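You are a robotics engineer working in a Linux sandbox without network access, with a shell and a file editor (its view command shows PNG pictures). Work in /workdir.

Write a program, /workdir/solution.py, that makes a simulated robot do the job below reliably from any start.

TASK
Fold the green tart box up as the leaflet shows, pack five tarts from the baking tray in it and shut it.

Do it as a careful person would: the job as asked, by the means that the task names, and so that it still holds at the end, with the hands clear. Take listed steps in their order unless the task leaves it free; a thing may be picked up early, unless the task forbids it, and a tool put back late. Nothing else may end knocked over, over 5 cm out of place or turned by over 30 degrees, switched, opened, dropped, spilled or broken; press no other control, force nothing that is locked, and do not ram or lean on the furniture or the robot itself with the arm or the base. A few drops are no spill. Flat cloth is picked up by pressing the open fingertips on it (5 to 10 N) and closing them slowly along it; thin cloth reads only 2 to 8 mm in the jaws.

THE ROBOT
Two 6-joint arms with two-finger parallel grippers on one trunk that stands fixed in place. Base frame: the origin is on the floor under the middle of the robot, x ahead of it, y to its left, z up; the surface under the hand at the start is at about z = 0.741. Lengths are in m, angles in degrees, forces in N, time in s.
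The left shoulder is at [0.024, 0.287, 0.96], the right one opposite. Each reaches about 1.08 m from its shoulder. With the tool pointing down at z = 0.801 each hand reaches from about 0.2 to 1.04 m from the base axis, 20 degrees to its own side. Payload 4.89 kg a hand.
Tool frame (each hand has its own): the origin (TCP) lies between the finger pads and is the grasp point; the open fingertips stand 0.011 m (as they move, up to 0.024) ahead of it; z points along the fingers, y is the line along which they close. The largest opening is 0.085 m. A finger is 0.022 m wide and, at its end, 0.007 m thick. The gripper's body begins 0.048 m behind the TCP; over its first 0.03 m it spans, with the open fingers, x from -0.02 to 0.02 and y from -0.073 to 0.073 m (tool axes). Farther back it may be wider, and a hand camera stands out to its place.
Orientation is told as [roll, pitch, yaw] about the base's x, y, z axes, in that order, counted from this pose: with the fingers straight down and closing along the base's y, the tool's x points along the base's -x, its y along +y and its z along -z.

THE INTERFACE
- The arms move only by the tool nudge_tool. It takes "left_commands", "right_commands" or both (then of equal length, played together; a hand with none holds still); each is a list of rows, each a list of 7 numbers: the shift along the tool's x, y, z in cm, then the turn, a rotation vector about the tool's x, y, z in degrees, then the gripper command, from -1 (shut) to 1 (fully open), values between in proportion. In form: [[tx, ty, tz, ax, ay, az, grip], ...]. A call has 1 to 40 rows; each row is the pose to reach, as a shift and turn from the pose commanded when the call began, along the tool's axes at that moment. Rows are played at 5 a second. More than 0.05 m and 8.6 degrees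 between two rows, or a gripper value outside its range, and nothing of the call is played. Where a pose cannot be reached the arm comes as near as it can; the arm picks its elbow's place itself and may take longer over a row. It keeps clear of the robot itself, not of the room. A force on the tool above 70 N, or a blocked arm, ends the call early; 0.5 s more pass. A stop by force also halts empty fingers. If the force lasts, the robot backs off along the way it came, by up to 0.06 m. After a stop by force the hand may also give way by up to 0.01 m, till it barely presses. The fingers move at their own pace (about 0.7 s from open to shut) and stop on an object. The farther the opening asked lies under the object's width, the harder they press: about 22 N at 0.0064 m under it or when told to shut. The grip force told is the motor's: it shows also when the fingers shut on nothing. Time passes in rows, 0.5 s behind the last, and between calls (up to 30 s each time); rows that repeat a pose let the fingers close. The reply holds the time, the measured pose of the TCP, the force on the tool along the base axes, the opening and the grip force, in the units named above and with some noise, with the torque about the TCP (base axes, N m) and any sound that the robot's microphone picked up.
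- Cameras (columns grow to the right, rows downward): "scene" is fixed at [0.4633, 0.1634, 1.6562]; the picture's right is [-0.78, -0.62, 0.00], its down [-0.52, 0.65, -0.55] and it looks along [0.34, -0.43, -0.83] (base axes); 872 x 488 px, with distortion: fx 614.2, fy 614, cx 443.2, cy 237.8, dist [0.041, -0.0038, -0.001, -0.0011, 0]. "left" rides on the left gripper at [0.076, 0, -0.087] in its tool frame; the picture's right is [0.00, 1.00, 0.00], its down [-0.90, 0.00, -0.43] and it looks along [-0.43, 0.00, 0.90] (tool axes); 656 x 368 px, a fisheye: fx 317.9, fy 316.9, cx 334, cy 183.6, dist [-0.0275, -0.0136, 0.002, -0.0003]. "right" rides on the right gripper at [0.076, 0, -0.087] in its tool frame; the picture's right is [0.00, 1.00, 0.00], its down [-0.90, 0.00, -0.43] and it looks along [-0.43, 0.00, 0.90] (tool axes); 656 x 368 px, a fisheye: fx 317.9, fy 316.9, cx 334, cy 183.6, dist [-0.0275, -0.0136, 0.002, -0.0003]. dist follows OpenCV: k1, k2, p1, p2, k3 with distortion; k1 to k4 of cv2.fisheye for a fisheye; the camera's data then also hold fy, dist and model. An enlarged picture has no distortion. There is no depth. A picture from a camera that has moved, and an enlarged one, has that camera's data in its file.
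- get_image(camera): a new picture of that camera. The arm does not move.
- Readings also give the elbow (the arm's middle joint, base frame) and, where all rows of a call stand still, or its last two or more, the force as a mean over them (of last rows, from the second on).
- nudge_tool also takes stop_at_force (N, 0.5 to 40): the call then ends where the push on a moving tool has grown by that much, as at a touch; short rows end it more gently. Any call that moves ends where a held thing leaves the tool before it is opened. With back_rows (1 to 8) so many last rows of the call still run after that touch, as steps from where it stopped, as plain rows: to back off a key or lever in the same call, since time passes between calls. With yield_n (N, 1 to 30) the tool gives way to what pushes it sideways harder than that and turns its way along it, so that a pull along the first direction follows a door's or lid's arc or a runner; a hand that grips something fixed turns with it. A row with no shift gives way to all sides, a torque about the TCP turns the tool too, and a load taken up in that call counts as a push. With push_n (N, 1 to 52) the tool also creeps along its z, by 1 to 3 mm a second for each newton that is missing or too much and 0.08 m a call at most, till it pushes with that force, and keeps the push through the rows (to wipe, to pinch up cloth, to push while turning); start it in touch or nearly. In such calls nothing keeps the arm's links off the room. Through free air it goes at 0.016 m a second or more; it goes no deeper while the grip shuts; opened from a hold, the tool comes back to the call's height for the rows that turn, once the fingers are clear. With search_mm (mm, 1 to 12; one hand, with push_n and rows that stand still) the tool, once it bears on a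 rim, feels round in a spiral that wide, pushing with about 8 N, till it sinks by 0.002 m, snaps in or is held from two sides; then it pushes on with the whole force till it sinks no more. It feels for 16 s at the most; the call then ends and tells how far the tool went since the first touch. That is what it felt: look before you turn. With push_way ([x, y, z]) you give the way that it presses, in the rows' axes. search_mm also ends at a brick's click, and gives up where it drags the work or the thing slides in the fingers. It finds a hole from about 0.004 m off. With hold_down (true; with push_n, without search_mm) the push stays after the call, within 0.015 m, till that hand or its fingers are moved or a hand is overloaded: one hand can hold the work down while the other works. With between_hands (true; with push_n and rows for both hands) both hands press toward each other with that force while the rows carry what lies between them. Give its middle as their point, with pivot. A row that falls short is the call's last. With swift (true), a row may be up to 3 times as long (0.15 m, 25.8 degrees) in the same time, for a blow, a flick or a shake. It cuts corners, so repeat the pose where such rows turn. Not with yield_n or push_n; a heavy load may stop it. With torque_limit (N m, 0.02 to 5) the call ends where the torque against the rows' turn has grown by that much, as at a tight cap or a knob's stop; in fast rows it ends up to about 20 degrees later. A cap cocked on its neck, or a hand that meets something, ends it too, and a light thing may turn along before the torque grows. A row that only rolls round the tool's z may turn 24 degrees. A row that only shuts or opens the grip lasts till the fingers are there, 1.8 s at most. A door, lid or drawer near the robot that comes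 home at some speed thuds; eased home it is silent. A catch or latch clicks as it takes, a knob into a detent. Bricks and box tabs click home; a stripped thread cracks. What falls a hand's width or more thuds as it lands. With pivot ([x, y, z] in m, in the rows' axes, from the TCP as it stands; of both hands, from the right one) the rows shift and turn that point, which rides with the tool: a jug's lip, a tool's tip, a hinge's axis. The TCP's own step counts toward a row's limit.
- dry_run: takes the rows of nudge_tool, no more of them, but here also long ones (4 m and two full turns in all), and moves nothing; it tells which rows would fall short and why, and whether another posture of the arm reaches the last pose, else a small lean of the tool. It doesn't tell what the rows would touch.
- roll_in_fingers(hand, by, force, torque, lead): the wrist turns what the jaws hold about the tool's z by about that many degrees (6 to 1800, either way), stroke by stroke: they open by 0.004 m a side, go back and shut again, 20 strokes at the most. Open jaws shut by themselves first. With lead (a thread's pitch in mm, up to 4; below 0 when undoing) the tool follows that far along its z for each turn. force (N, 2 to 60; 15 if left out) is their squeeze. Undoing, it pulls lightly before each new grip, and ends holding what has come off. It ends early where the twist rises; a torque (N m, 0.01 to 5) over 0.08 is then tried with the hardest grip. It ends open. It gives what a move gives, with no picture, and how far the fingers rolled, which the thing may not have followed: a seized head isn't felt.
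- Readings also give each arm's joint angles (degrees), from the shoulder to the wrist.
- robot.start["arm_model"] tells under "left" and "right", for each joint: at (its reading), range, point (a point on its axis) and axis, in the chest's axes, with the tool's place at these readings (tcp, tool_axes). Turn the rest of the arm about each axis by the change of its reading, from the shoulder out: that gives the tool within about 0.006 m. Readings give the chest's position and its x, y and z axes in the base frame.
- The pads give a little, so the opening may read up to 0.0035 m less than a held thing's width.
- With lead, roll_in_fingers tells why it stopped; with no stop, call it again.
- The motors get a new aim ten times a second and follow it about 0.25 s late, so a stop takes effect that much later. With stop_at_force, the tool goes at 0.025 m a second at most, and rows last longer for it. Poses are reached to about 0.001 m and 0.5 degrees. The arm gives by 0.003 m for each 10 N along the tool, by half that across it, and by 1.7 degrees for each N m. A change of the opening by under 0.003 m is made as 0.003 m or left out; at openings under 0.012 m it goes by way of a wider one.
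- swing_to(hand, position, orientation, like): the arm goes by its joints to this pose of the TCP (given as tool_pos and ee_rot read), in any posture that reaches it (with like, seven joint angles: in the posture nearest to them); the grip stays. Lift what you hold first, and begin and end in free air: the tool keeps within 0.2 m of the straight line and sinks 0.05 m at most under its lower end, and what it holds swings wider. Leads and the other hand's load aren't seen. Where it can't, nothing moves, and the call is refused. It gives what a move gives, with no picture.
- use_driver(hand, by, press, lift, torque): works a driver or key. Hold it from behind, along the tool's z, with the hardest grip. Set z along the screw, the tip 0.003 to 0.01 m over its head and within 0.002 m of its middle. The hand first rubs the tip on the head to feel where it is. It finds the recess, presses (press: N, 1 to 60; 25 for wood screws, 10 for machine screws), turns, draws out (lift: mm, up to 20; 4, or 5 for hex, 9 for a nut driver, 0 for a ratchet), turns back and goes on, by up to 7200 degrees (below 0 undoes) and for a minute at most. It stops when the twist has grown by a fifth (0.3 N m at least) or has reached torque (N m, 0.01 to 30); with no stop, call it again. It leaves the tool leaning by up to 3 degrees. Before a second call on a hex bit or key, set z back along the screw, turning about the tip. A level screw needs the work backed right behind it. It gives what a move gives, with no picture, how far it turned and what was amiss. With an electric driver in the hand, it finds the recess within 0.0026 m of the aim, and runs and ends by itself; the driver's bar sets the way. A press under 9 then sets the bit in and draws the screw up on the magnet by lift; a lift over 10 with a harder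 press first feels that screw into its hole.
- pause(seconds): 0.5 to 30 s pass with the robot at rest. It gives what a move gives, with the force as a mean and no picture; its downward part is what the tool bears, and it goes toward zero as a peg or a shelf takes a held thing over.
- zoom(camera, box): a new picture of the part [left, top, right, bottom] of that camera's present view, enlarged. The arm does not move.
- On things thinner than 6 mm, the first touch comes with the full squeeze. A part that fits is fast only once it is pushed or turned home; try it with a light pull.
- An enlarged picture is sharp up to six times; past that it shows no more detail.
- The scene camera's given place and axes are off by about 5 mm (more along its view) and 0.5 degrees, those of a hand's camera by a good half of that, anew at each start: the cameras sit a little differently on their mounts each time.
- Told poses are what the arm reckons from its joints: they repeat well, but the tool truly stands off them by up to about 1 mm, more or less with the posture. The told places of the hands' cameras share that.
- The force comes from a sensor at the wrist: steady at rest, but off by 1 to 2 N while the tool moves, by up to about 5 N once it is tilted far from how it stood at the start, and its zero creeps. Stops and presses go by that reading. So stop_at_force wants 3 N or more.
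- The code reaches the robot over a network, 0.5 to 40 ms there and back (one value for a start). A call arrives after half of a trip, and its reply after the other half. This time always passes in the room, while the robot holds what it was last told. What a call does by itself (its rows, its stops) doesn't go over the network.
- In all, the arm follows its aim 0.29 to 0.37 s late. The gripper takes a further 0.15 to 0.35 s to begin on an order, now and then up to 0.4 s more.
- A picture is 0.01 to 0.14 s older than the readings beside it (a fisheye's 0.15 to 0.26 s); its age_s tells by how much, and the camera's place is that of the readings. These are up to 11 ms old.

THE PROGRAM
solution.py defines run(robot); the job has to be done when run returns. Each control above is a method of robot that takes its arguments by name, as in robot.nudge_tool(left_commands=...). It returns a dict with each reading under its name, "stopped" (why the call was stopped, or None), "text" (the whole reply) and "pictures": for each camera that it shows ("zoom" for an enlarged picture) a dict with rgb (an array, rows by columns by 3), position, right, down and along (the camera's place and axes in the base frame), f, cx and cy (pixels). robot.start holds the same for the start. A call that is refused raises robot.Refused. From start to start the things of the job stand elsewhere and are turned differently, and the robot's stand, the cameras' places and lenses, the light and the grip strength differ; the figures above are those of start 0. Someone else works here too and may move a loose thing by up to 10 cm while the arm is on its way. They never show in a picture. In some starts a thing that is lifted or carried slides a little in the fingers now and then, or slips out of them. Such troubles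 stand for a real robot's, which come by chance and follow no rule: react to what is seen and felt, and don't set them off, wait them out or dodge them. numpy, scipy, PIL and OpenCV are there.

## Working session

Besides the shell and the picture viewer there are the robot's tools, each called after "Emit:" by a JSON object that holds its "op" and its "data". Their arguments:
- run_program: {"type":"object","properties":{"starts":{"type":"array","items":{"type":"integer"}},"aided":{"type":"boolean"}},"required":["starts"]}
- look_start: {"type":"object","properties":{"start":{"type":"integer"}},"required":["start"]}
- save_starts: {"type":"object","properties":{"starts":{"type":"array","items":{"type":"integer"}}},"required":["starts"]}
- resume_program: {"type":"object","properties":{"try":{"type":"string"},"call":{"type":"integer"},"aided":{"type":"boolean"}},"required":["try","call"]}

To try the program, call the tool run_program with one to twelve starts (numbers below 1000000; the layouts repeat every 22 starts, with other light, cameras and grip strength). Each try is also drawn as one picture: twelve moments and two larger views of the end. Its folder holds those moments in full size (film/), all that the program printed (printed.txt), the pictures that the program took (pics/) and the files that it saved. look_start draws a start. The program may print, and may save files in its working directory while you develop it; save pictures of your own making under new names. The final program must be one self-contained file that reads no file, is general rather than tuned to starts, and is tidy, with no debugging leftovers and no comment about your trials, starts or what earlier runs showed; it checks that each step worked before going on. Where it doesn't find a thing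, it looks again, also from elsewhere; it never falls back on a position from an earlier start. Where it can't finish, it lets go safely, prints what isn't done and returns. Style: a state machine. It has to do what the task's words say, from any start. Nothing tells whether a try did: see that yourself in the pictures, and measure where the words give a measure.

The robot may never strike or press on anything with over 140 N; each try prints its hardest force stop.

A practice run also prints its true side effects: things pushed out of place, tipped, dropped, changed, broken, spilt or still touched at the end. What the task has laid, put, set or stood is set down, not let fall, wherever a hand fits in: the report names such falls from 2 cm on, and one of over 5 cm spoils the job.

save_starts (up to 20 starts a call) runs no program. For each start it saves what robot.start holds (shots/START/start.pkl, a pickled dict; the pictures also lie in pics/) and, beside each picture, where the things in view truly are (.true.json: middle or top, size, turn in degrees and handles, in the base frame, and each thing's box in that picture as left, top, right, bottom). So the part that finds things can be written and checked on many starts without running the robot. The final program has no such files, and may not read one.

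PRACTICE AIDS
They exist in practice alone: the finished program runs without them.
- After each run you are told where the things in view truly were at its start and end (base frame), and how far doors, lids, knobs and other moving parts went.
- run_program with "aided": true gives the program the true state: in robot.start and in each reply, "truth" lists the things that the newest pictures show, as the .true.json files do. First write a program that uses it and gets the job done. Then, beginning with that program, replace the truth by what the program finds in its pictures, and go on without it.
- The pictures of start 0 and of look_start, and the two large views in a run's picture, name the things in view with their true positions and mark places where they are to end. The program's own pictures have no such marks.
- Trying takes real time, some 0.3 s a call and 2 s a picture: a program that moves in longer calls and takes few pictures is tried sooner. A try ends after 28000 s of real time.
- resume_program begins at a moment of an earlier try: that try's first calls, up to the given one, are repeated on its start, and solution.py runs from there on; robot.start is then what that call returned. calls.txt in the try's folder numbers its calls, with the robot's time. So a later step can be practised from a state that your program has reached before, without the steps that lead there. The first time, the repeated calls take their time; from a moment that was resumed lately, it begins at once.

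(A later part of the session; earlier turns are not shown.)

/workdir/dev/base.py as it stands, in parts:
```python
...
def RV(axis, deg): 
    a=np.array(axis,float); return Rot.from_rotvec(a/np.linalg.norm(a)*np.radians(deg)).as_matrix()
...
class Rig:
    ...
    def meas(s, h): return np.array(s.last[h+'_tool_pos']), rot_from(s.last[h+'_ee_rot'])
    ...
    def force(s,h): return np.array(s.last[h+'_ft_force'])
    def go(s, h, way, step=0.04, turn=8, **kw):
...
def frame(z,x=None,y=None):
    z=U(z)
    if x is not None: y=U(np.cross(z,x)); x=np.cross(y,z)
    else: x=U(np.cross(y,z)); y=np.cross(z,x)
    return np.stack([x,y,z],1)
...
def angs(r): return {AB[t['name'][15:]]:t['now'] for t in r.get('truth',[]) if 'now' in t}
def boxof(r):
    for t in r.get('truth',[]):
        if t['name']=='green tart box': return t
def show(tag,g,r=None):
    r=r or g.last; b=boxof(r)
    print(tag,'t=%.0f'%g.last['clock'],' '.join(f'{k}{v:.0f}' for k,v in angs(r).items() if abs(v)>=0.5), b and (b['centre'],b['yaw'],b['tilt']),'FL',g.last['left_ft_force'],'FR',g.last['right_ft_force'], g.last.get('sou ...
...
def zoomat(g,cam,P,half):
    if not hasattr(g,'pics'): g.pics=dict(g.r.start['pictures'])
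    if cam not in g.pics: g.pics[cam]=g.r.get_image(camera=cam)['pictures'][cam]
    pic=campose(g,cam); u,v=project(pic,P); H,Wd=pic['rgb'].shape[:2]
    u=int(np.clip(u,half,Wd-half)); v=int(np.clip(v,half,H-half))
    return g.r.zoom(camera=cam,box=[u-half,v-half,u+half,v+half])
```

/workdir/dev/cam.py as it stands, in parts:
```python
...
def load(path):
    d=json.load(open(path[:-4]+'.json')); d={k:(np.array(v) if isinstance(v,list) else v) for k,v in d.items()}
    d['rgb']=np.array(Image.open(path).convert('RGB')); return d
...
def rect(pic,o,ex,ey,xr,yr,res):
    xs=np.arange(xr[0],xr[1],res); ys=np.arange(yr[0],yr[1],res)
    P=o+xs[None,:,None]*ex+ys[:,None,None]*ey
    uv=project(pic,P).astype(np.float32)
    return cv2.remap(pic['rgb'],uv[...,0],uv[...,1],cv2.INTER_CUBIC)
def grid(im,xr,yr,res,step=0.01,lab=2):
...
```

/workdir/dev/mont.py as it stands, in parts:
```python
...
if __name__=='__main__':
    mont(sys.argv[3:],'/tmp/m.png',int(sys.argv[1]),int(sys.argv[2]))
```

Emit:
{"op": "run_program", "data": {"starts": [11], "aided": true}}

```text
start 11: the program ran to its end; ended at 91 s after 58 calls; force stops 0; side effects: tart box is still touched; picture: runs/007_start11/film.png
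truly, at the start (base frame, m): green tart box middle [0.826, -0.027, 0.738], turned 175.0 degrees; tart middle [0.843, 0.318, 0.752], turned 122.0 degrees; green tart box inside top [0.826, -0.028, 0.74], turned 175.0 degrees; tart middle [0.78, 0.277, 0.752], turned -138.0 degrees; tart middle [0.741, 0.338, 0.752], turned -88.0 degrees; tart middle [0.717, 0.237, 0.752], turned -38.0 degrees; tart middle [0.805, 0.378, 0.752], turned 172.0 degrees; green tart box right back ear middle [0.704, -0.133, 0.738], turned to 0.0 degrees (shut 90.0, open 0.0); green tart box right lid wing middle [0.704, -0.249, 0.738], turned to 0.0 degrees (shut 90.0, open 0.0); green tart box right side middle [0.714, -0.017, 0.738], turned to 0.0 degrees (shut 90.0, open 0.0); green tart box back wall middle [0.815, -0.144, 0.738], turned to -0.0 degrees (shut 90.0, open 0.0); green tart box lid middle [0.806, -0.255, 0.738], turned to 0.0 degrees (shut 90.0, open 0.0); baking tray middle [0.761, 0.308, 0.742], turned 122.0 degrees; green tart box right front ear middle [0.725, 0.1, 0.738], turned to -0.0 degrees (shut 90.0, open 0.0); green tart box lid flap middle [0.796, -0.362, 0.738], turned to 0.0 degrees (shut 90.0, open 0.0); green tart box left lid wing middle [0.907, -0.267, 0.738], turned to 0.0 degrees (shut 90.0, open 0.0)
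truly, at the end (base frame, m): green tart box middle [0.832, -0.026, 0.738], turned 177.0 degrees; tart middle [0.843, 0.318, 0.752], turned 122.0 degrees; green tart box inside top [0.832, -0.028, 0.74], turned 177.0 degrees; tart middle [0.78, 0.277, 0.752], turned -138.0 degrees; tart middle [0.741, 0.338, 0.752], turned -88.0 degrees; tart middle [0.717, 0.237, 0.752], turned -38.0 degrees; tart middle [0.805, 0.378, 0.752], turned 172.0 degrees; green tart box front wall middle [0.838, 0.091, 0.738], turned to 0.0 degrees (shut 90.0, open 0.0); green tart box right side middle [0.72, -0.02, 0.738], turned to 0.0 degrees (shut 90.0, open 0.0); green tart box right back ear middle [0.714, -0.137, 0.738], turned to 0.0 degrees (shut 90.0, open 0.0); green tart box wall top middle [0.84, 0.12, 0.738], turned to -0.0 degrees (shut 90.0, open 0.0); green tart box inner wall middle [0.841, 0.148, 0.738], turned to -0.0 degrees (shut 90.0, open 0.0); green tart box right front ear middle [0.726, 0.097, 0.738], turned to 0.0 degrees (shut 90.0, open 0.0); green tart box left front ear middle [0.95, 0.085, 0.738], turned to 0.0 degrees (shut 90.0, open 0.0); green tart box left side middle [0.944, -0.032, 0.738], turned to 0.0 degrees (shut 90.0, open 0.0); green tart box back wall middle [0.825, -0.143, 0.738], turned to 0.0 degrees (shut 90.0, open 0.0)
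truly, parts that move: green tart box right back ear turns from 90 (shut) to 0 (open) degrees: 0 at the start, 0 to 0 on the way, 0 at the end; green tart box right lid wing turns from 90 (shut) to 0 (open) degrees: 0 at the start, 0 to 0 on the way, 0 at the end; green tart box right side turns from 90 (shut) to 0 (open) degrees: 0 at the start, 0 to 8.6 on the way, 0 at the end; green tart box back wall turns from 90 (shut) to 0 (open) degrees: -0 at the start, -0 to -0 on the way, 0 at the end; green tart box lid turns from 90 (shut) to 0 (open) degrees: 0 at the start, 0 to 0 on the way, 0 at the end; green tart box right front ear turns from 90 (shut) to 0 (open) degrees: -0 at the start, -0 to -0 on the way, 0 at the end; green tart box lid flap turns from 90 (shut) to 0 (open) degrees: 0 at the start, 0 to 0 on the way, 0 at the end; green tart box left lid wing turns from 90 (shut) to 0 (open) degrees: 0 at the start, 0 to 0 on the way, 0 at the end
ck over10 z0 -0.8 [ 1.3 -0.1  1.9]
    141 -0.5 [1.1 0.5 1.9] [ 1.  -1.9 25.2] [140.9  45.6  -0.6] 0.0 [0.831, -0.026, 0.738] 0.0
    137 -0.5 [ 1.1 -1.3  2. ] [ 0.9 -1.6 25.1] [136.9  44.9  -0.7] 0.0 [0.831, -0.026, 0.738] 0.0
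    135.5 -0.5 [ 3.7 -0.7  2.7] [ 0.6 -1.8 24.8] [136.3  44.7  -0.7] -0.0 [0.831, -0.026, 0.738] 0.0
    134 -0.5 [ 6.6 -1.7  3.8] [ 0.4 -1.7 24.5] [136.   44.8  -0.7] -0.0 [0.831, -0.026, 0.738] 0.0
    133.5 1 [ 6.3 -1.9  2.2] [ 0.4 -1.8 24.7] [135.9  44.9  -0.7] 0.0 [0.831, -0.026, 0.738] 0.0
    133 3 [ 6.6  0.1 -0.6] [ 0.3 -1.8 24.8] [135.6  45.2   0.3] 1.3 [0.831, -0.026, 0.738] 0.0
    132 6 [ 7.1 -0.3 -1.1] [-3.8 -2.1 24.6] [134.8  45.6   3. ] 4.2 [0.832, -0.026, 0.738] 0.0
    131 10 [ 7.5  0.2 -2. ] [-3.8 -1.7 24.3] [134.2  45.7   6.7] 8.4 [0.832, -0.026, 0.738] 0.0
   released -0.0
back away8 z0 -0.3 [-0.2 -0.3 -0.1]
    141 -0.5 [ 0.4 -0.4  1.7] [-3.4 -2.3 24.2] [140.7  45.3  -0.6] 0.0 [0.832, -0.026, 0.738] 0.0
    137 -0.5 [1.8 0.4 1.9] [-3.3 -1.9 24.3] [136.8  45.2  -0.7] 0.0 [0.832, -0.026, 0.738] 0.0
    135.5 -0.5 [1.6 0.  1.9] [-3.3 -1.9 24.5] [135.   45.   -0.5] -0.0 [0.832, -0.026, 0.738] 0.0
    134 -0.5 [2.6 0.3 4.1] [-3.4 -2.  24.2] [133.7  45.    0.8] -0.0 [0.832, -0.026, 0.738] 0.0
    133.5 1 [ 0.9 -0.8  2.3] [-3.4 -1.7 24.3] [133.4  45.3   1.1] -0.0 [0.832, -0.026, 0.738] 0.0
    133 3 [-0.2  0.1 -0.4] [-3.1 -1.9 24.2] [133.2  45.5   3.3] -0.0 [0.832, -0.026, 0.738] 0.0
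    132 6 [-0.2  0.3 -0.6] [-2.6 -2.1 24.5] [132.   44.9   6. ] -0.0 [0.832, -0.026, 0.738] 0.0
    131 10 [ 0.1  0.1 -0.7] [-3.2 -2.1 24.4] [131.   45.3  10.3] -0.0 [0.832, -0.026, 0.738] 0.0
   released 0.0
open inner z0 8.1 [0.  0.1 0.6]
    141 -0.5 [ 0.1 -0.2  2.6] [-2.6 -1.9 24.1] [140.8  45.1   8.1] 0.0 [0.832, -0.026, 0.738] 0.0859
    137 -0.5 [0.8 0.1 1.7] [-2.7 -2.  24.2] [137.4  45.5   8. ] 0.0 [0.832, -0.026, 0.738] 0.0856
    135.5 -0.5 [ 0.8 -0.4  1.4] [-2.6 -2.  24.2] [135.5  45.3   7.9] 0.0 [0.832, -0.026, 0.738] 0.0859
    134 -0.5 [ 0.9 -0.2  1.8] [-2.7 -2.  24.2] [134.   45.6   7.9] 0.0 [0.832, -0.026, 0.738] 0.0859
    133.5 1 [-0.2 -0.   2.7] [-2.8 -2.1 24.2] [133.6  45.3   8.7] 0.0 [0.832, -0.026, 0.738] 0.0852
    133 3 [-0.1  0.4  0.2] [-2.5 -2.1 24.2] [132.9  45.8   9.3] 0.0 [0.832, -0.026, 0.738] 0.0852
    132 6 [-0.2 -0.2 -0.2] [-2.5 -2.  24.3] [132.   45.4  13.1] 0.0 [0.832, -0.026, 0.738] 0.0852
    131 10 [-0.4 -0.  -0.2] [-2.6 -1.9 24.3] [130.7  45.7  17.2] 0.0 [0.832, -0.026, 0.738] 0.0852
   released 0.0
```

```bash
cd /workdir; head -32 runs/007_start11/printed.txt
```

```text
hold t=8  ([0.826, -0.027, 0.738], 175.0, 0) FL [-7.6, 2.8, 23.9] FR [0.1, 0.0, 0.2] 
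back z0 -0.3 [1.1 0.1 1.4]
    141 -0.5 [2.2 0.9 3.7] [ 7.4 -1.9 25.2] [140.4  44.8  -0.4] 0.0 [0.826, -0.027, 0.738] 0.0
    137 -0.5 [ 4.6 -0.3  4.9] [ 7.3 -2.  25.2] [137.4  44.8  -0.3] -0.0 [0.826, -0.027, 0.738] 0.0
    135.5 -0.5 [ 6.4 -0.9  5.4] [ 6.4 -1.8 24.9] [137.   44.8  -0.3] -0.0 [0.826, -0.027, 0.738] 0.0
    134 -0.5 [7.7 0.6 5.8] [ 4.4 -1.7 24.7] [135.6  45.1  -0.4] -0.0 [0.827, -0.027, 0.738] 0.0
    133.5 1 [8.  1.5 3.8] [ 3.8 -1.8 24.5] [135.2  45.2  -0.5] -0.0 [0.828, -0.027, 0.738] 0.0
    133 3 [ 5.5  1.  -0.2] [ 3.6 -2.1 24.1] [134.5  45.4  -0.2] 0.0 [0.828, -0.026, 0.738] 0.0
    132 6 [ 5.6  1.2 -1.5] [ 3.  -2.  23.7] [133.4  45.6   2.6] 3.3 [0.829, -0.026, 0.738] 0.0
    131 10 [ 5.4  1.7 -2.1] [ 1.8 -2.2 23.5] [132.3  45.7   6.7] 7.4 [0.83, -0.026, 0.738] 0.0
   released 0.2
side z0 -0.3 [ 0.6 -0.4  1.8]
    141 -0.5 [ 0.5 -0.5  1.5] [ 1.2 -2.1 25.4] [141.3  45.2  -0.3] 0.2 [0.83, -0.026, 0.738] 0.0
    137 -0.5 [1.4 0.4 1.8] [ 1.2 -2.1 25.4] [137.9  45.   -0.3] 0.1 [0.83, -0.026, 0.738] 0.0
    135.5 -0.5 [5.1 0.6 2.6] [ 0.8 -2.  25. ] [137.8  44.9  -0.4] 0.1 [0.83, -0.026, 0.738] 0.0
    134 -0.5 [9.6 2.1 3.9] [ 0.3 -2.  24.7] [137.7  44.9  -0.3] 0.1 [0.83, -0.026, 0.738] 0.0
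    133.5 1 [9.6 1.8 1.7] [ 0.2 -2.2 24.5] [136.8  45.5  -0.5] 0.1 [0.83, -0.026, 0.738] 0.0
    133 3 [ 8.2  1.9 -0.8] [ 0.2 -2.  24.8] [137.   45.7   0.8] 1.2 [0.83, -0.026, 0.738] 0.0
    132 6 [ 8.3  1.6 -1.6] [-1.4 -2.2 24.4] [135.7  46.3   3.5] 4.5 [0.831, -0.026, 0.738] 0.0
    131 10 [ 8.8  3.7 -2.2] [-1.5 -2.2 24.6] [135.1  46.2   7.2] 8.6 [0.831, -0.026, 0.738] 0.0
   released -0.0
back over10 z0 -0.8 [ 1.3 -0.1  1.9]
    141 -0.5 [1.1 0.5 1.9] [ 1.  -1.9 25.2] [140.9  45.6  -0.6] 0.0 [0.831, -0.026, 0.738] 0.0
    137 -0.5 [ 1.1 -1.3  2. ] [ 0.9 -1.6 25.1] [136.9  44.9  -0.7] 0.0 [0.831, -0.026, 0.738] 0.0
    135.5 -0.5 [ 3.7 -0.7  2.7] [ 0.6 -1.8 24.8] [136.3  44.7  -0.7] -0.0 [0.831, -0.026, 0.738] 0.0
    134 -0.5 [ 6.6 -1.7  3.8] [ 0.4 -1.7 24.5] [136.   44.8  -0.7] -0.0 [0.831, -0.026, 0.738] 0.0
    133.5 1 [ 6.3 -1.9  2.2] [ 0.4 -1.8 24.7] [135.9  44.9  -0.7] 0.0 [0.831, -0.026, 0.738] 0.0
    133 3 [ 6.6  0.1 -0.6] [ 0.3 -1.8 24.8] [135.6  45.2   0.3] 1.3 [0.831, -0.026, 0.738] 0.0
    132 6 [ 7.1 -0.3 -1.1] [-3.8 -2.1 24.6] [134.8  45.6   3. ] 4.2 [0.832, -0.026, 0.738] 0.0
    131 10 [ 7.5  0.2 -2. ] [-3.8 -1.7 24.3] [134.2  45.7   6.7] 8.4 [0.832, -0.026, 0.738] 0.0
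   released -0.0
back away8 z0 -0.3 [-0.2 -0.3 -0.1]
```

```bash
cd /workdir; cat > dev/e.py <<'EOF'
def run(robot):
    g=Rig(robot)
    box=boxof(robot.start)
    c=np.array(box['centre']); c[2]=0.7362; Rb=RV([0,0,1],box['yaw'])
    W=lambda x,y,z: c+Rb@np.array([x,y,z])/1000
    def tip(p,R,gr=-1,off=(0,0,24)): return (W(*p)-R@np.array(off)/1000,R,gr)
    RL=Rb@frame([0,0.6,-1],x=[1,0,0])
    g.go('left',[tip((-10,-50,100),RL),tip((-10,-50,15),RL)])
    g.go('left',[tip((-10,-50,0),RL)],stop_at_force=5,step=0.002)
    g.go('left',[g.cmd['left']]*4,push_n=30,push_way=list(RL.T@[0,0,-1]),hold_down=True); show('hold',g)
    RR=Rb@frame([0,0,-1],x=[1,0,0]); off=(-11,0,24)
    T=lambda x,z: tip((x,35,z),RR,-1,off)
    def rep(tag):
        p,Q=g.meas('right')
        print(tag,'t%.0f'%g.last['clock'],np.round(Rb.T@g.last.get('right_mean force',g.force('right')),1),np.round(Rb.T@(p+Q@np.array(off)/1000-c)*1000,1)[[0,2]],{k:v for k,v in angs(g.last).items() if abs(v)>1})
    g.go('right',[T(150,60),T(150,60),T(143,8),T(143,4)])
    g.go('right',[T(141,-0.7),T(133.5,-0.7),T(132.5,6)],step=0.002); rep('in')
    cs=lambda a: np.array([np.cos(np.radians(a)),np.sin(np.radians(a))])
    for a in (15,25,35,45,55):
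        x,z=cs(a)*47.5; g.go('right',[T(86.5+x,z-a*0.15)]*3,step=0.003); rep(a)
    g.go('right',[T(145,z-8)]*2,step=0.01); rep('  rel')
    g.go('right',[T(145,4)]*2,step=0.01)
    g.go('right',[T(125,8),T(110,20)],step=0.004); rep('again')
    for a in (75,90,110,130,150,170):
        path=[T(*(cs(b)*40+cs(b-90)*1.5+[86.5,1.5])) for b in range(60,a+1,5)]
        g.go('right',path+path[-1:]*3); rep(a)
        g.go('right',path[::-2]+[T(125,20)]); rep('  rel')
        g.last=robot.pause(seconds=15); rep('  wait')
EOF
cat dev/base.py dev/e.py > solution.py
```

```text
(no output)
```

Emit:
{"op": "run_program", "data": {"starts": [11], "aided": true}}

```text
start 11: the program ran to its end; ended at 158 s after 31 calls; force stops 0; side effects: tart box is still touched; picture: runs/008_start11/film.png
truly, at the start (base frame, m): green tart box middle [0.826, -0.027, 0.738], turned 175.0 degrees; tart middle [0.843, 0.318, 0.752], turned 122.0 degrees; green tart box inside top [0.826, -0.028, 0.74], turned 175.0 degrees; tart middle [0.78, 0.277, 0.752], turned -138.0 degrees; tart middle [0.741, 0.338, 0.752], turned -88.0 degrees; tart middle [0.717, 0.237, 0.752], turned -38.0 degrees; tart middle [0.805, 0.378, 0.752], turned 172.0 degrees; green tart box right back ear middle [0.704, -0.133, 0.738], turned to 0.0 degrees (shut 90.0, open 0.0); green tart box right lid wing middle [0.704, -0.249, 0.738], turned to 0.0 degrees (shut 90.0, open 0.0); green tart box right side middle [0.714, -0.017, 0.738], turned to 0.0 degrees (shut 90.0, open 0.0); green tart box back wall middle [0.815, -0.144, 0.738], turned to -0.0 degrees (shut 90.0, open 0.0); green tart box lid middle [0.806, -0.255, 0.738], turned to 0.0 degrees (shut 90.0, open 0.0);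 baking tray middle [0.761, 0.308, 0.742], turned 122.0 degrees; green tart box right front ear middle [0.725, 0.1, 0.738], turned to -0.0 degrees (shut 90.0, open 0.0); green tart box lid flap middle [0.796, -0.362, 0.738], turned to 0.0 degrees (shut 90.0, open 0.0); green tart box left lid wing middle [0.907, -0.267, 0.738], turned to 0.0 degrees (shut 90.0, open 0.0)
truly, at the end (base frame, m): green tart box middle [0.83, -0.027, 0.738], turned 175.0 degrees; tart middle [0.843, 0.318, 0.752], turned 122.0 degrees; green tart box inside top [0.829, -0.028, 0.74], turned 175.0 degrees; tart middle [0.78, 0.277, 0.752], turned -138.0 degrees; tart middle [0.741, 0.338, 0.752], turned -88.0 degrees; tart middle [0.717, 0.237, 0.752], turned -38.0 degrees; tart middle [0.805, 0.378, 0.752], turned 172.0 degrees; green tart box front wall middle [0.839, 0.09, 0.738], turned to 0.0 degrees (shut 90.0, open 0.0); green tart box right side middle [0.718, -0.018, 0.738], turned to 0.0 degrees (shut 90.0, open 0.0); green tart box wall top middle [0.841, 0.119, 0.738], turned to -0.0 degrees (shut 90.0, open 0.0); green tart box right back ear middle [0.709, -0.134, 0.738], turned to 0.0 degrees (shut 90.0, open 0.0); green tart box inner wall middle [0.843, 0.147, 0.738], turned to -0.0 degrees (shut 90.0, open 0.0); green tart box left front ear middle [0.951, 0.082, 0.738], turned to 0.0 degrees (shut 90.0, open 0.0); green tart box left side middle [0.941, -0.036, 0.738], turned to 0.0 degrees (shut 90.0, open 0.0); green tart box right front ear middle [0.727, 0.099, 0.738], turned to 0.0 degrees (shut 90.0, open 0.0); green tart box back wall middle [0.82, -0.143, 0.738], turned to 0.0 degrees (shut 90.0, open 0.0)
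truly, parts that move: green tart box right back ear turns from 90 (shut) to 0 (open) degrees: 0 at the start, 0 to 0 on the way, 0 at the end; green tart box right lid wing turns from 90 (shut) to 0 (open) degrees: 0 at the start, 0 to 0 on the way, 0 at the end; green tart box right side turns from 90 (shut) to 0 (open) degrees: 0 at the start, 0 to 9 on the way, 0 at the end; green tart box back wall turns from 90 (shut) to 0 (open) degrees: -0 at the start, -0 to -0 on the way, 0 at the end; green tart box lid turns from 90 (shut) to 0 (open) degrees: 0 at the start, 0 to 0 on the way, 0 at the end; green tart box right front ear turns from 90 (shut) to 0 (open) degrees: -0 at the start, -0 to -0 on the way, 0 at the end; green tart box lid flap turns from 90 (shut) to 0 (open) degrees: 0 at the start, 0 to 0 on the way, 0 at the end; green tart box left lid wing turns from 90 (shut) to 0 (open) degrees: 0 at the start, 0 to 0 on the way, 0 at the end
hold t=8  ([0.826, -0.027, 0.738], 175.0, 0) FL [-9.5, 3.1, 29.5] FR [0.0, -0.1, 0.3] 
in t14 [ 7.   1.9 -1.7] [135.4   4.1] {'RS': 4.4}
15 t16 [ 5.8  1.  -2.4] [134.5   8.2] {'RS': 9.0}
25 t17 [ 0.1  0.2 -0.2] [129.5  16.2] {}
35 t19 [0.1 0.2 0.1] [126.   21.6] {}
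45 t20 [ 0.   0.3 -0.2] [120.7  26.5] {}
55 t22 [ 0.1  0.3 -0.1] [114.1  31. ] {}
  rel t24 [-0.5  0.4 -0.2] [145.4  30.7] {}
again t28 [ 0.2  0.2 -0.5] [110.1  19.9] {}
75 t30 [-0.1  0.2 -0.1] [98.3 40. ] {}
  rel t31 [-0.3  0.1  0.1] [125.3  20.5] {}
  wait t47 [-0.5  0.2  0. ] [125.3  20.4] {}
90 t50 [0.1 0.1 0.1] [88.3 41.6] {}
  rel t51 [-0.3  0.2  0. ] [124.9  20. ] {}
  wait t67 [-0.3  0.2  0.2] [125.   19.9] {}
110 t70 [-0.2 -0.   0.1] [74.2 39. ] {}
  rel t72 [-0.3  0.1 -0.2] [124.6  19.8] {}
  wait t88 [-0.5  0.1 -0.1] [124.7  19.6] {}
130 t92 [0.  0.2 0. ] [62.  33.2] {}
  rel t94 [-0.5  0.1  0.1] [125.   20.4] {}
  wait t110 [-0.5  0.1  0.2] [125.   20.3] {}
150 t115 [-0.3  0.3  0.3] [53.  22.7] {}
  rel t118 [-0.3 -0.   0.2] [125.1  20.2] {}
  wait t133 [-0.3 -0.   0.2] [125.2  20.2] {}
170 t139 [-0.4  0.1  0. ] [47.8  9.5] {}
  rel t142 [-0.5 -0.1 -0.3] [125.6  20.4] {}
  wait t158 [-0.5 -0.1 -0.1] [125.7  20.1] {}
```

```bash
cd /workdir; python3 - <<'EOF'
s=open('dev/e.py').read()
i=s.index("    g.go('right',[T(141,-0.7)"); j=s.index("    g.go('right',[T(145,z-8)]")
s=s[:i]+'''    cs=lambda a: np.array([np.cos(np.radians(a)),np.sin(np.radians(a))])
    g.go('right',[T(141,-0.7),T(130,-1.2)],step=0.002); rep('in')
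    g.go('right',[T(127,8),T(120,18),T(114,23)]+[T(114,23)]*2,step=0.006); rep('up'); z=31
    if angs(g.last)['RS']<10: return
'''+s[j:]
open('dev/e.py','w').write(s)
EOF
cat dev/base.py dev/e.py > solution.py
```

```text
(no output)
```

Emit:
{"op": "run_program", "data": {"starts": [11], "aided": true}}

```text
start 11: the program ran to its end; ended at 15 s after 6 calls; force stops 0; side effects: tart box is still touched; picture: runs/009_start11/film.png
truly, at the start (base frame, m): green tart box middle [0.826, -0.027, 0.738], turned 175.0 degrees; tart middle [0.843, 0.318, 0.752], turned 122.0 degrees; green tart box inside top [0.826, -0.028, 0.74], turned 175.0 degrees; tart middle [0.78, 0.277, 0.752], turned -138.0 degrees; tart middle [0.741, 0.338, 0.752], turned -88.0 degrees; tart middle [0.717, 0.237, 0.752], turned -38.0 degrees; tart middle [0.805, 0.378, 0.752], turned 172.0 degrees; green tart box right back ear middle [0.704, -0.133, 0.738], turned to 0.0 degrees (shut 90.0, open 0.0); green tart box right lid wing middle [0.704, -0.249, 0.738], turned to 0.0 degrees (shut 90.0, open 0.0); green tart box right side middle [0.714, -0.017, 0.738], turned to 0.0 degrees (shut 90.0, open 0.0); green tart box back wall middle [0.815, -0.144, 0.738], turned to -0.0 degrees (shut 90.0, open 0.0); green tart box lid middle [0.806, -0.255, 0.738], turned to 0.0 degrees (shut 90.0, open 0.0); baking tray middle [0.761, 0.308, 0.742], turned 122.0 degrees; green tart box right front ear middle [0.725, 0.1, 0.738], turned to -0.0 degrees (shut 90.0, open 0.0); green tart box lid flap middle [0.796, -0.362, 0.738], turned to 0.0 degrees (shut 90.0, open 0.0); green tart box left lid wing middle [0.907, -0.267, 0.738], turned to 0.0 degrees (shut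 90.0, open 0.0)
truly, at the end (base frame, m): green tart box middle [0.834, -0.025, 0.738], turned 177.0 degrees; tart middle [0.843, 0.318, 0.752], turned 122.0 degrees; green tart box inside top [0.834, -0.027, 0.74], turned 177.0 degrees; tart middle [0.78, 0.277, 0.752], turned -138.0 degrees; tart middle [0.741, 0.338, 0.752], turned -88.0 degrees; tart middle [0.717, 0.237, 0.752], turned -38.0 degrees; tart middle [0.805, 0.378, 0.752], turned 172.0 degrees; green tart box right side middle [0.722, -0.02, 0.738], turned to 0.0 degrees (shut 90.0, open 0.0); green tart box front wall middle [0.84, 0.092, 0.738], turned to 0.1 degrees (shut 90.0, open 0.0); green tart box wall top middle [0.841, 0.121, 0.738], turned to -0.0 degrees (shut 90.0, open 0.0); green tart box right back ear middle [0.716, -0.136, 0.738], turned to 0.0 degrees (shut 90.0, open 0.0); green tart box inner wall middle [0.843, 0.149, 0.738], turned to -0.0 degrees (shut 90.0, open 0.0); green tart box left front ear middle [0.952, 0.086, 0.738], turned to 0.0 degrees (shut 90.0, open 0.0); green tart box left side middle [0.946, -0.031, 0.738], turned to 0.0 degrees (shut 90.0, open 0.0); green tart box right front ear middle [0.728, 0.098, 0.738], turned to 0.0 degrees (shut 90.0, open 0.0); green tart box back wall middle [0.828, -0.142, 0.738], turned to 0.0 degrees (shut 90.0, open 0.0)
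truly, parts that move: green tart box right back ear turns from 90 (shut) to 0 (open) degrees: 0 at the start, 0 to 0 on the way, 0 at the end; green tart box right lid wing turns from 90 (shut) to 0 (open) degrees: 0 at the start, 0 to 0 on the way, 0 at the end; green tart box right side turns from 90 (shut) to 0 (open) degrees: 0 at the start, 0 to 0 on the way, 0 at the end; green tart box back wall turns from 90 (shut) to 0 (open) degrees: -0 at the start, -0 to -0 on the way, 0 at the end; green tart box lid turns from 90 (shut) to 0 (open) degrees: 0 at the start, 0 to 0 on the way, 0 at the end; green tart box right front ear turns from 90 (shut) to 0 (open) degrees: -0 at the start, -0 to -0 on the way, 0 at the end; green tart box lid flap turns from 90 (shut) to 0 (open) degrees: 0 at the start, 0 to 0 on the way, 0 at the end; green tart box left lid wing turns from 90 (shut) to 0 (open) degrees: 0 at the start, 0 to 0 on the way, 0 at the end
hold t=8  ([0.826, -0.027, 0.738], 175.0, 0) FL [-10.0, 2.8, 29.0] FR [-0.2, 0.0, 0.2] 
in t13 [10.6  2.6  4.5] [134.8   0.2] {}
up t15 [-0.2  0.2 -0.4] [114.8  23.6] {}
```

```bash
cd /workdir; cat > dev/e.py <<'EOF'
def run(robot):
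    g=Rig(robot)
    box=boxof(robot.start)
    c=np.array(box['centre']); c[2]=0.7362; Rb=RV([0,0,1],box['yaw'])
    W=lambda x,y,z: c+Rb@np.array([x,y,z])/1000
    def tip(p,R,gr=-1,off=(0,0,24)): return (W(*p)-R@np.array(off)/1000,R,gr)
    RL=Rb@frame([0,0.8,-1],x=[-1,0,0])
    RL=Rb@frame([0,0.8,-1],x=[0,-1,0])
    g.go('left',[tip((-30,0,100),RL),tip((-30,0,18),RL)])
    g.go('left',[tip((-30,0,0),RL)],stop_at_force=5,step=0.002)
    g.go('left',[g.cmd['left']]*4,push_n=30,push_way=list(RL.T@[0,0,-1]),hold_down=True); show('hold',g)
    def rep(tag):
        p,Q=g.meas('right')
        print(tag,'t%.0f'%g.last['clock'],np.round(Rb.T@g.last.get('right_mean force',g.force('right')),1),np.round(Rb.T@(p+Q@np.array(off)/1000-c)*1000,1)[[0,2]],{k:v for k,v in angs(g.last).items() if abs(v)>1})
    cs=lambda a: np.array([np.cos(np.radians(a)),np.sin(np.radians(a))])
    for lean in (8,0,20):
        RR=Rb@frame([np.tan(np.radians(lean)),0,-1],x=[0,1,0]); off=(0,-6.5,24)
        T=lambda x,z: tip((x,15,z),RR,-1,off)
        c[:2]=boxof(g.last)['centre'][:2]
        g.go('right',[T(150,60),T(150,60),T(143,8),T(143,4)])
        g.go('right',[T(141,-1),T(132,-1.3)],step=0.002); rep('in')
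        for x,z in ((131.5,4),(130,9),(127.5,14),(124,19),(120,23),(116,26)):
            g.go('right',[T(x,z)],step=0.003); rep('up')
        if angs(g.last)['RS']>10: break
    else: return
    g.go('right',[T(145,z-8)]*2,step=0.01); rep('  rel')
    c[:2]=boxof(g.last)['centre'][:2]
    RR=Rb@frame([0,0,-1],x=[1,0,0]); off=(-11,0,24)
    g.go('right',[T(150,20),T(145,2)],step=0.01)
    g.go('right',[T(125,4),T(110,20)],step=0.004); rep('again')
    for a in (75,90,110,130,150,170):
        path=[T(*(cs(b)*40+cs(b-90)*0.5+[86.5,1.5])) for b in range(60,a+1,5)]
        g.go('right',path+path[-1:]*3); rep(a)
        g.go('right',path[::-2]+[T(125,20)]); rep('  rel')
        g.last=robot.pause(seconds=15); rep('  wait')
EOF
cat dev/base.py dev/e.py > solution.py
```

```text
(no output)
```

Emit:
{"op": "run_program", "data": {"starts": [11], "aided": true}}

```text
start 11: the program ran to its end; ended at 169 s after 40 calls; force stops 0; side effects: tart box is still touched; picture: runs/010_start11/film.png
truly, at the start (base frame, m): green tart box middle [0.826, -0.027, 0.738], turned 175.0 degrees; tart middle [0.843, 0.318, 0.752], turned 122.0 degrees; green tart box inside top [0.826, -0.028, 0.74], turned 175.0 degrees; tart middle [0.78, 0.277, 0.752], turned -138.0 degrees; tart middle [0.741, 0.338, 0.752], turned -88.0 degrees; tart middle [0.717, 0.237, 0.752], turned -38.0 degrees; tart middle [0.805, 0.378, 0.752], turned 172.0 degrees; green tart box right back ear middle [0.704, -0.133, 0.738], turned to 0.0 degrees (shut 90.0, open 0.0); green tart box right lid wing middle [0.704, -0.249, 0.738], turned to 0.0 degrees (shut 90.0, open 0.0); green tart box right side middle [0.714, -0.017, 0.738], turned to 0.0 degrees (shut 90.0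, open 0.0); green tart box back wall middle [0.815, -0.144, 0.738], turned to -0.0 degrees (shut 90.0, open 0.0); green tart box lid middle [0.806, -0.255, 0.738], turned to 0.0 degrees (shut 90.0, open 0.0); baking tray middle [0.761, 0.308, 0.742], turned 122.0 degrees; green tart box right front ear middle [0.725, 0.1, 0.738], turned to -0.0 degrees (shut 90.0, open 0.0); green tart box lid flap middle [0.796, -0.362, 0.738], turned to 0.0 degrees (shut 90.0, open 0.0); green tart box left lid wing middle [0.907, -0.267, 0.738], turned to 0.0 degrees (shut 90.0, open 0.0)
truly, at the end (base frame, m): green tart box middle [0.834, -0.027, 0.738], turned 175.0 degrees; tart middle [0.843, 0.318, 0.752], turned 122.0 degrees; green tart box inside top [0.834, -0.029, 0.74], turned 175.0 degrees; tart middle [0.78, 0.277, 0.752], turned -138.0 degrees; tart middle [0.741, 0.338, 0.752], turned -88.0 degrees; tart middle [0.717, 0.237, 0.752], turned -38.0 degrees; tart middle [0.805, 0.378, 0.752], turned 172.0 degrees; green tart box right side middle [0.746, -0.02, 0.764], turned to 85.7 degrees (shut 90.0, open 0.0); green tart box left side middle [0.946, -0.036, 0.738], turned to 0.0 degrees (shut 90.0, open 0.0); green tart box right back ear middle [0.721, -0.13, 0.762], turned to -34.5 degrees (shut 90.0, open 0.0); green tart box front wall middle [0.844, 0.09, 0.738], turned to 0.0 degrees (shut 90.0, open 0.0); green tart box right front ear middle [0.739, 0.093, 0.762], turned to -34.5 degrees (shut 90.0, open 0.0); green tart box wall top middle [0.846, 0.118, 0.738], turned to -0.0 degrees (shut 90.0, open 0.0); green tart box left front ear middle [0.955, 0.081, 0.738], turned to 0.1 degrees (shut 90.0, open 0.0); green tart box back wall middle [0.825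, -0.144, 0.738], turned to 0.0 degrees (shut 90.0, open 0.0); green tart box left back ear middle [0.936, -0.153, 0.738], turned to 0.0 degrees (shut 90.0, open 0.0)
truly, parts that move: green tart box right back ear turns from 90 (shut) to 0 (open) degrees: 0 at the start, -72.4 to 0 on the way, -34.5 at the end; green tart box right lid wing turns from 90 (shut) to 0 (open) degrees: 0 at the start, 0 to 0 on the way, 0 at the end; green tart box right side turns from 90 (shut) to 0 (open) degrees: 0 at the start, 0 to 159.6 on the way, 85.7 at the end; green tart box back wall turns from 90 (shut) to 0 (open) degrees: -0 at the start, -0 to -0 on the way, 0 at the end; green tart box lid turns from 90 (shut) to 0 (open) degrees: 0 at the start, 0 to 0 on the way, 0 at the end; green tart box right front ear turns from 90 (shut) to 0 (open) degrees: -0 at the start, -72.5 to -0 on the way, -34.5 at the end; green tart box lid flap turns from 90 (shut) to 0 (open) degrees: 0 at the start, 0 to 0 on the way, 0 at the end; green tart box left lid wing turns from 90 (shut) to 0 (open) degrees: 0 at the start, 0 to 0 on the way, 0 at the end
hold t=8  ([0.826, -0.027, 0.738], 175.0, 0) FL [-9.0, 4.8, 28.3] FR [0.3, 0.0, 0.1] 
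in t14 [10.   0.7  3.2] [135.4  -0.4] {}
up t16 [ 9.4  0.6 -0.8] [134.6   2.4] {'RS': 3.2}
up t17 [ 9.4  0.7 -1.6] [133.7   6.8] {'RS': 8.1}
up t18 [11.   0.9 -1.8] [132.3  10.9] {'RS': 13.1}
up t19 [-0.1  0.1  0.2] [123.6  19. ] {'RS': 2.5}
up t20 [-0.1 -0.   0.3] [120.1  23. ] {'RS': 2.5}
up t21 [-0.   0.2 -0.3] [116.3  26. ] {'RS': 2.5}
in t25 [13.8  0.2  7. ] [136.4   0. ] {'RS': 2.5}
up t26 [12.1 -1.   0.1] [136.2   1.6] {'RS': 4.3}
up t27 [12.9  0.1 -0.2] [134.6   6.4] {'RS': 10.1}
up t28 [16.3  1.1  0. ] [133.2  11.6] {'RS': 16.1}
up t30 [18.4  2.3  2.6] [130.3  18. ] {'RS': 24.4}
up t30 [20.6  3.1  7.1] [126.7  23.8] {'RS': 32.2}
up t32 [22.1  3.6 11.4] [122.8  28.8] {'RS': 39.0}
  rel t33 [-0.3  0.5 -0.2] [144.8  18. ] {'RS': 15.8}
again t40 [10.4  0.1  6.3] [112.1  21.9] {'RS': 53.0}
75 t42 [ 3.7  0.1 -1.8] [98.4 38.6] {'RS': 71.0}
  rel t43 [-0.2  0.1 -0.1] [123.8  20. ] {'RS': 34.7}
  wait t58 [-0.1  0.1 -0. ] [124.  20.] {'RS': 34.7}
90 t61 [3.9 0.9 2.1] [87.9 42.1] {'RS': 84.0}
  rel t63 [-0.6  0.2 -0.1] [124.3  20.2] {'RS': 42.1}
  wait t78 [-0.5  0.2 -0.1] [124.4  20.1] {'RS': 42.1}
110 t82 [3.6 0.4 3. ] [73.6 40.5] {'RS': 104.0}
  rel t84 [-0.5  0.3  0.5] [125.   19.8] {'RS': 52.8}
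  wait t99 [-0.6  0.1  0.3] [125.   19.9] {'RS': 52.8}
130 t104 [ 2.3 -0.8  3.3] [60.7 34.2] {'RS': 125.4}
  rel t106 [-0.3  0.3  0. ] [124.6  20.1] {'RS': 65.1}
  wait t122 [-0.5  0.3  0.1] [124.6  20.1] {'RS': 65.1}
150 t126 [ 5.7  0.5 10.5] [52.1 26.5] {'RS': 142.0, 'RB': -15.2, 'RF': -15.2}
  rel t129 [-0.3  0.1  0.2] [124.6  20.3] {'RS': 75.8, 'RB': -1.9, 'RF': -2.0}
  wait t145 [-0.3 -0.   0.2] [124.6  20.4] {'RS': 75.8, 'RB': -1.9, 'RF': -2.0}
170 t151 [10.2  3.9 20.3] [46.8 15.7] {'RS': 159.6, 'RB': -72.4, 'RF': -72.5}
  rel t154 [-0.5  0.1  0.1] [125.3  20.5] {'RS': 85.8, 'RB': -34.5, 'RF': -34.5}
  wait t170 [-0.5  0.1  0.2] [124.3  20. ] {'RS': 85.7, 'RB': -34.5, 'RF': -34.5}
```

```bash
cd /workdir
cat > /tmp/a.py <<'EOF'
import sys,pickle; sys.path.insert(0,'dev')
from cam import *; from base import *
ims=[]
for s in range(20):
    st=pickle.load(open(f'shots/{s}/start.pkl','rb'))
    b=[t for c in ['scene','right'] for t in json.load(open(f'shots/{s}/pics/000_{c}.true.json'))['things'] if t['name']=='green tart box'][0]
    xr=(-0.5,0.8); yr=(-1.2,-0.45); res=0.003
    im=rect(st['pictures']['scene'],np.array([0,0,b['centre'][2]]),np.array([0,-1.,0]),np.array([-1.,0,0]),xr,yr,res)
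    im=grid(im,xr,yr,res,0.1,2)
    for y,col in ((0.42,(255,0,0)),(-0.42,(0,255,255))):
        cv2.circle(im,(int((-y-xr[0])/res),int((-0.06-yr[0])/res)),int(0.92/res),col,1)
    cv2.putText(im,str(s),(380,240),0,0.8,(255,255,255),2)
    ims.append(im)
Image.fromarray(np.vstack([np.hstack(ims[r*4:r*4+4]) for r in range(5)])).save('/tmp/m.png')
EOF
python3 /tmp/a.py
```

```text
(no output)
```

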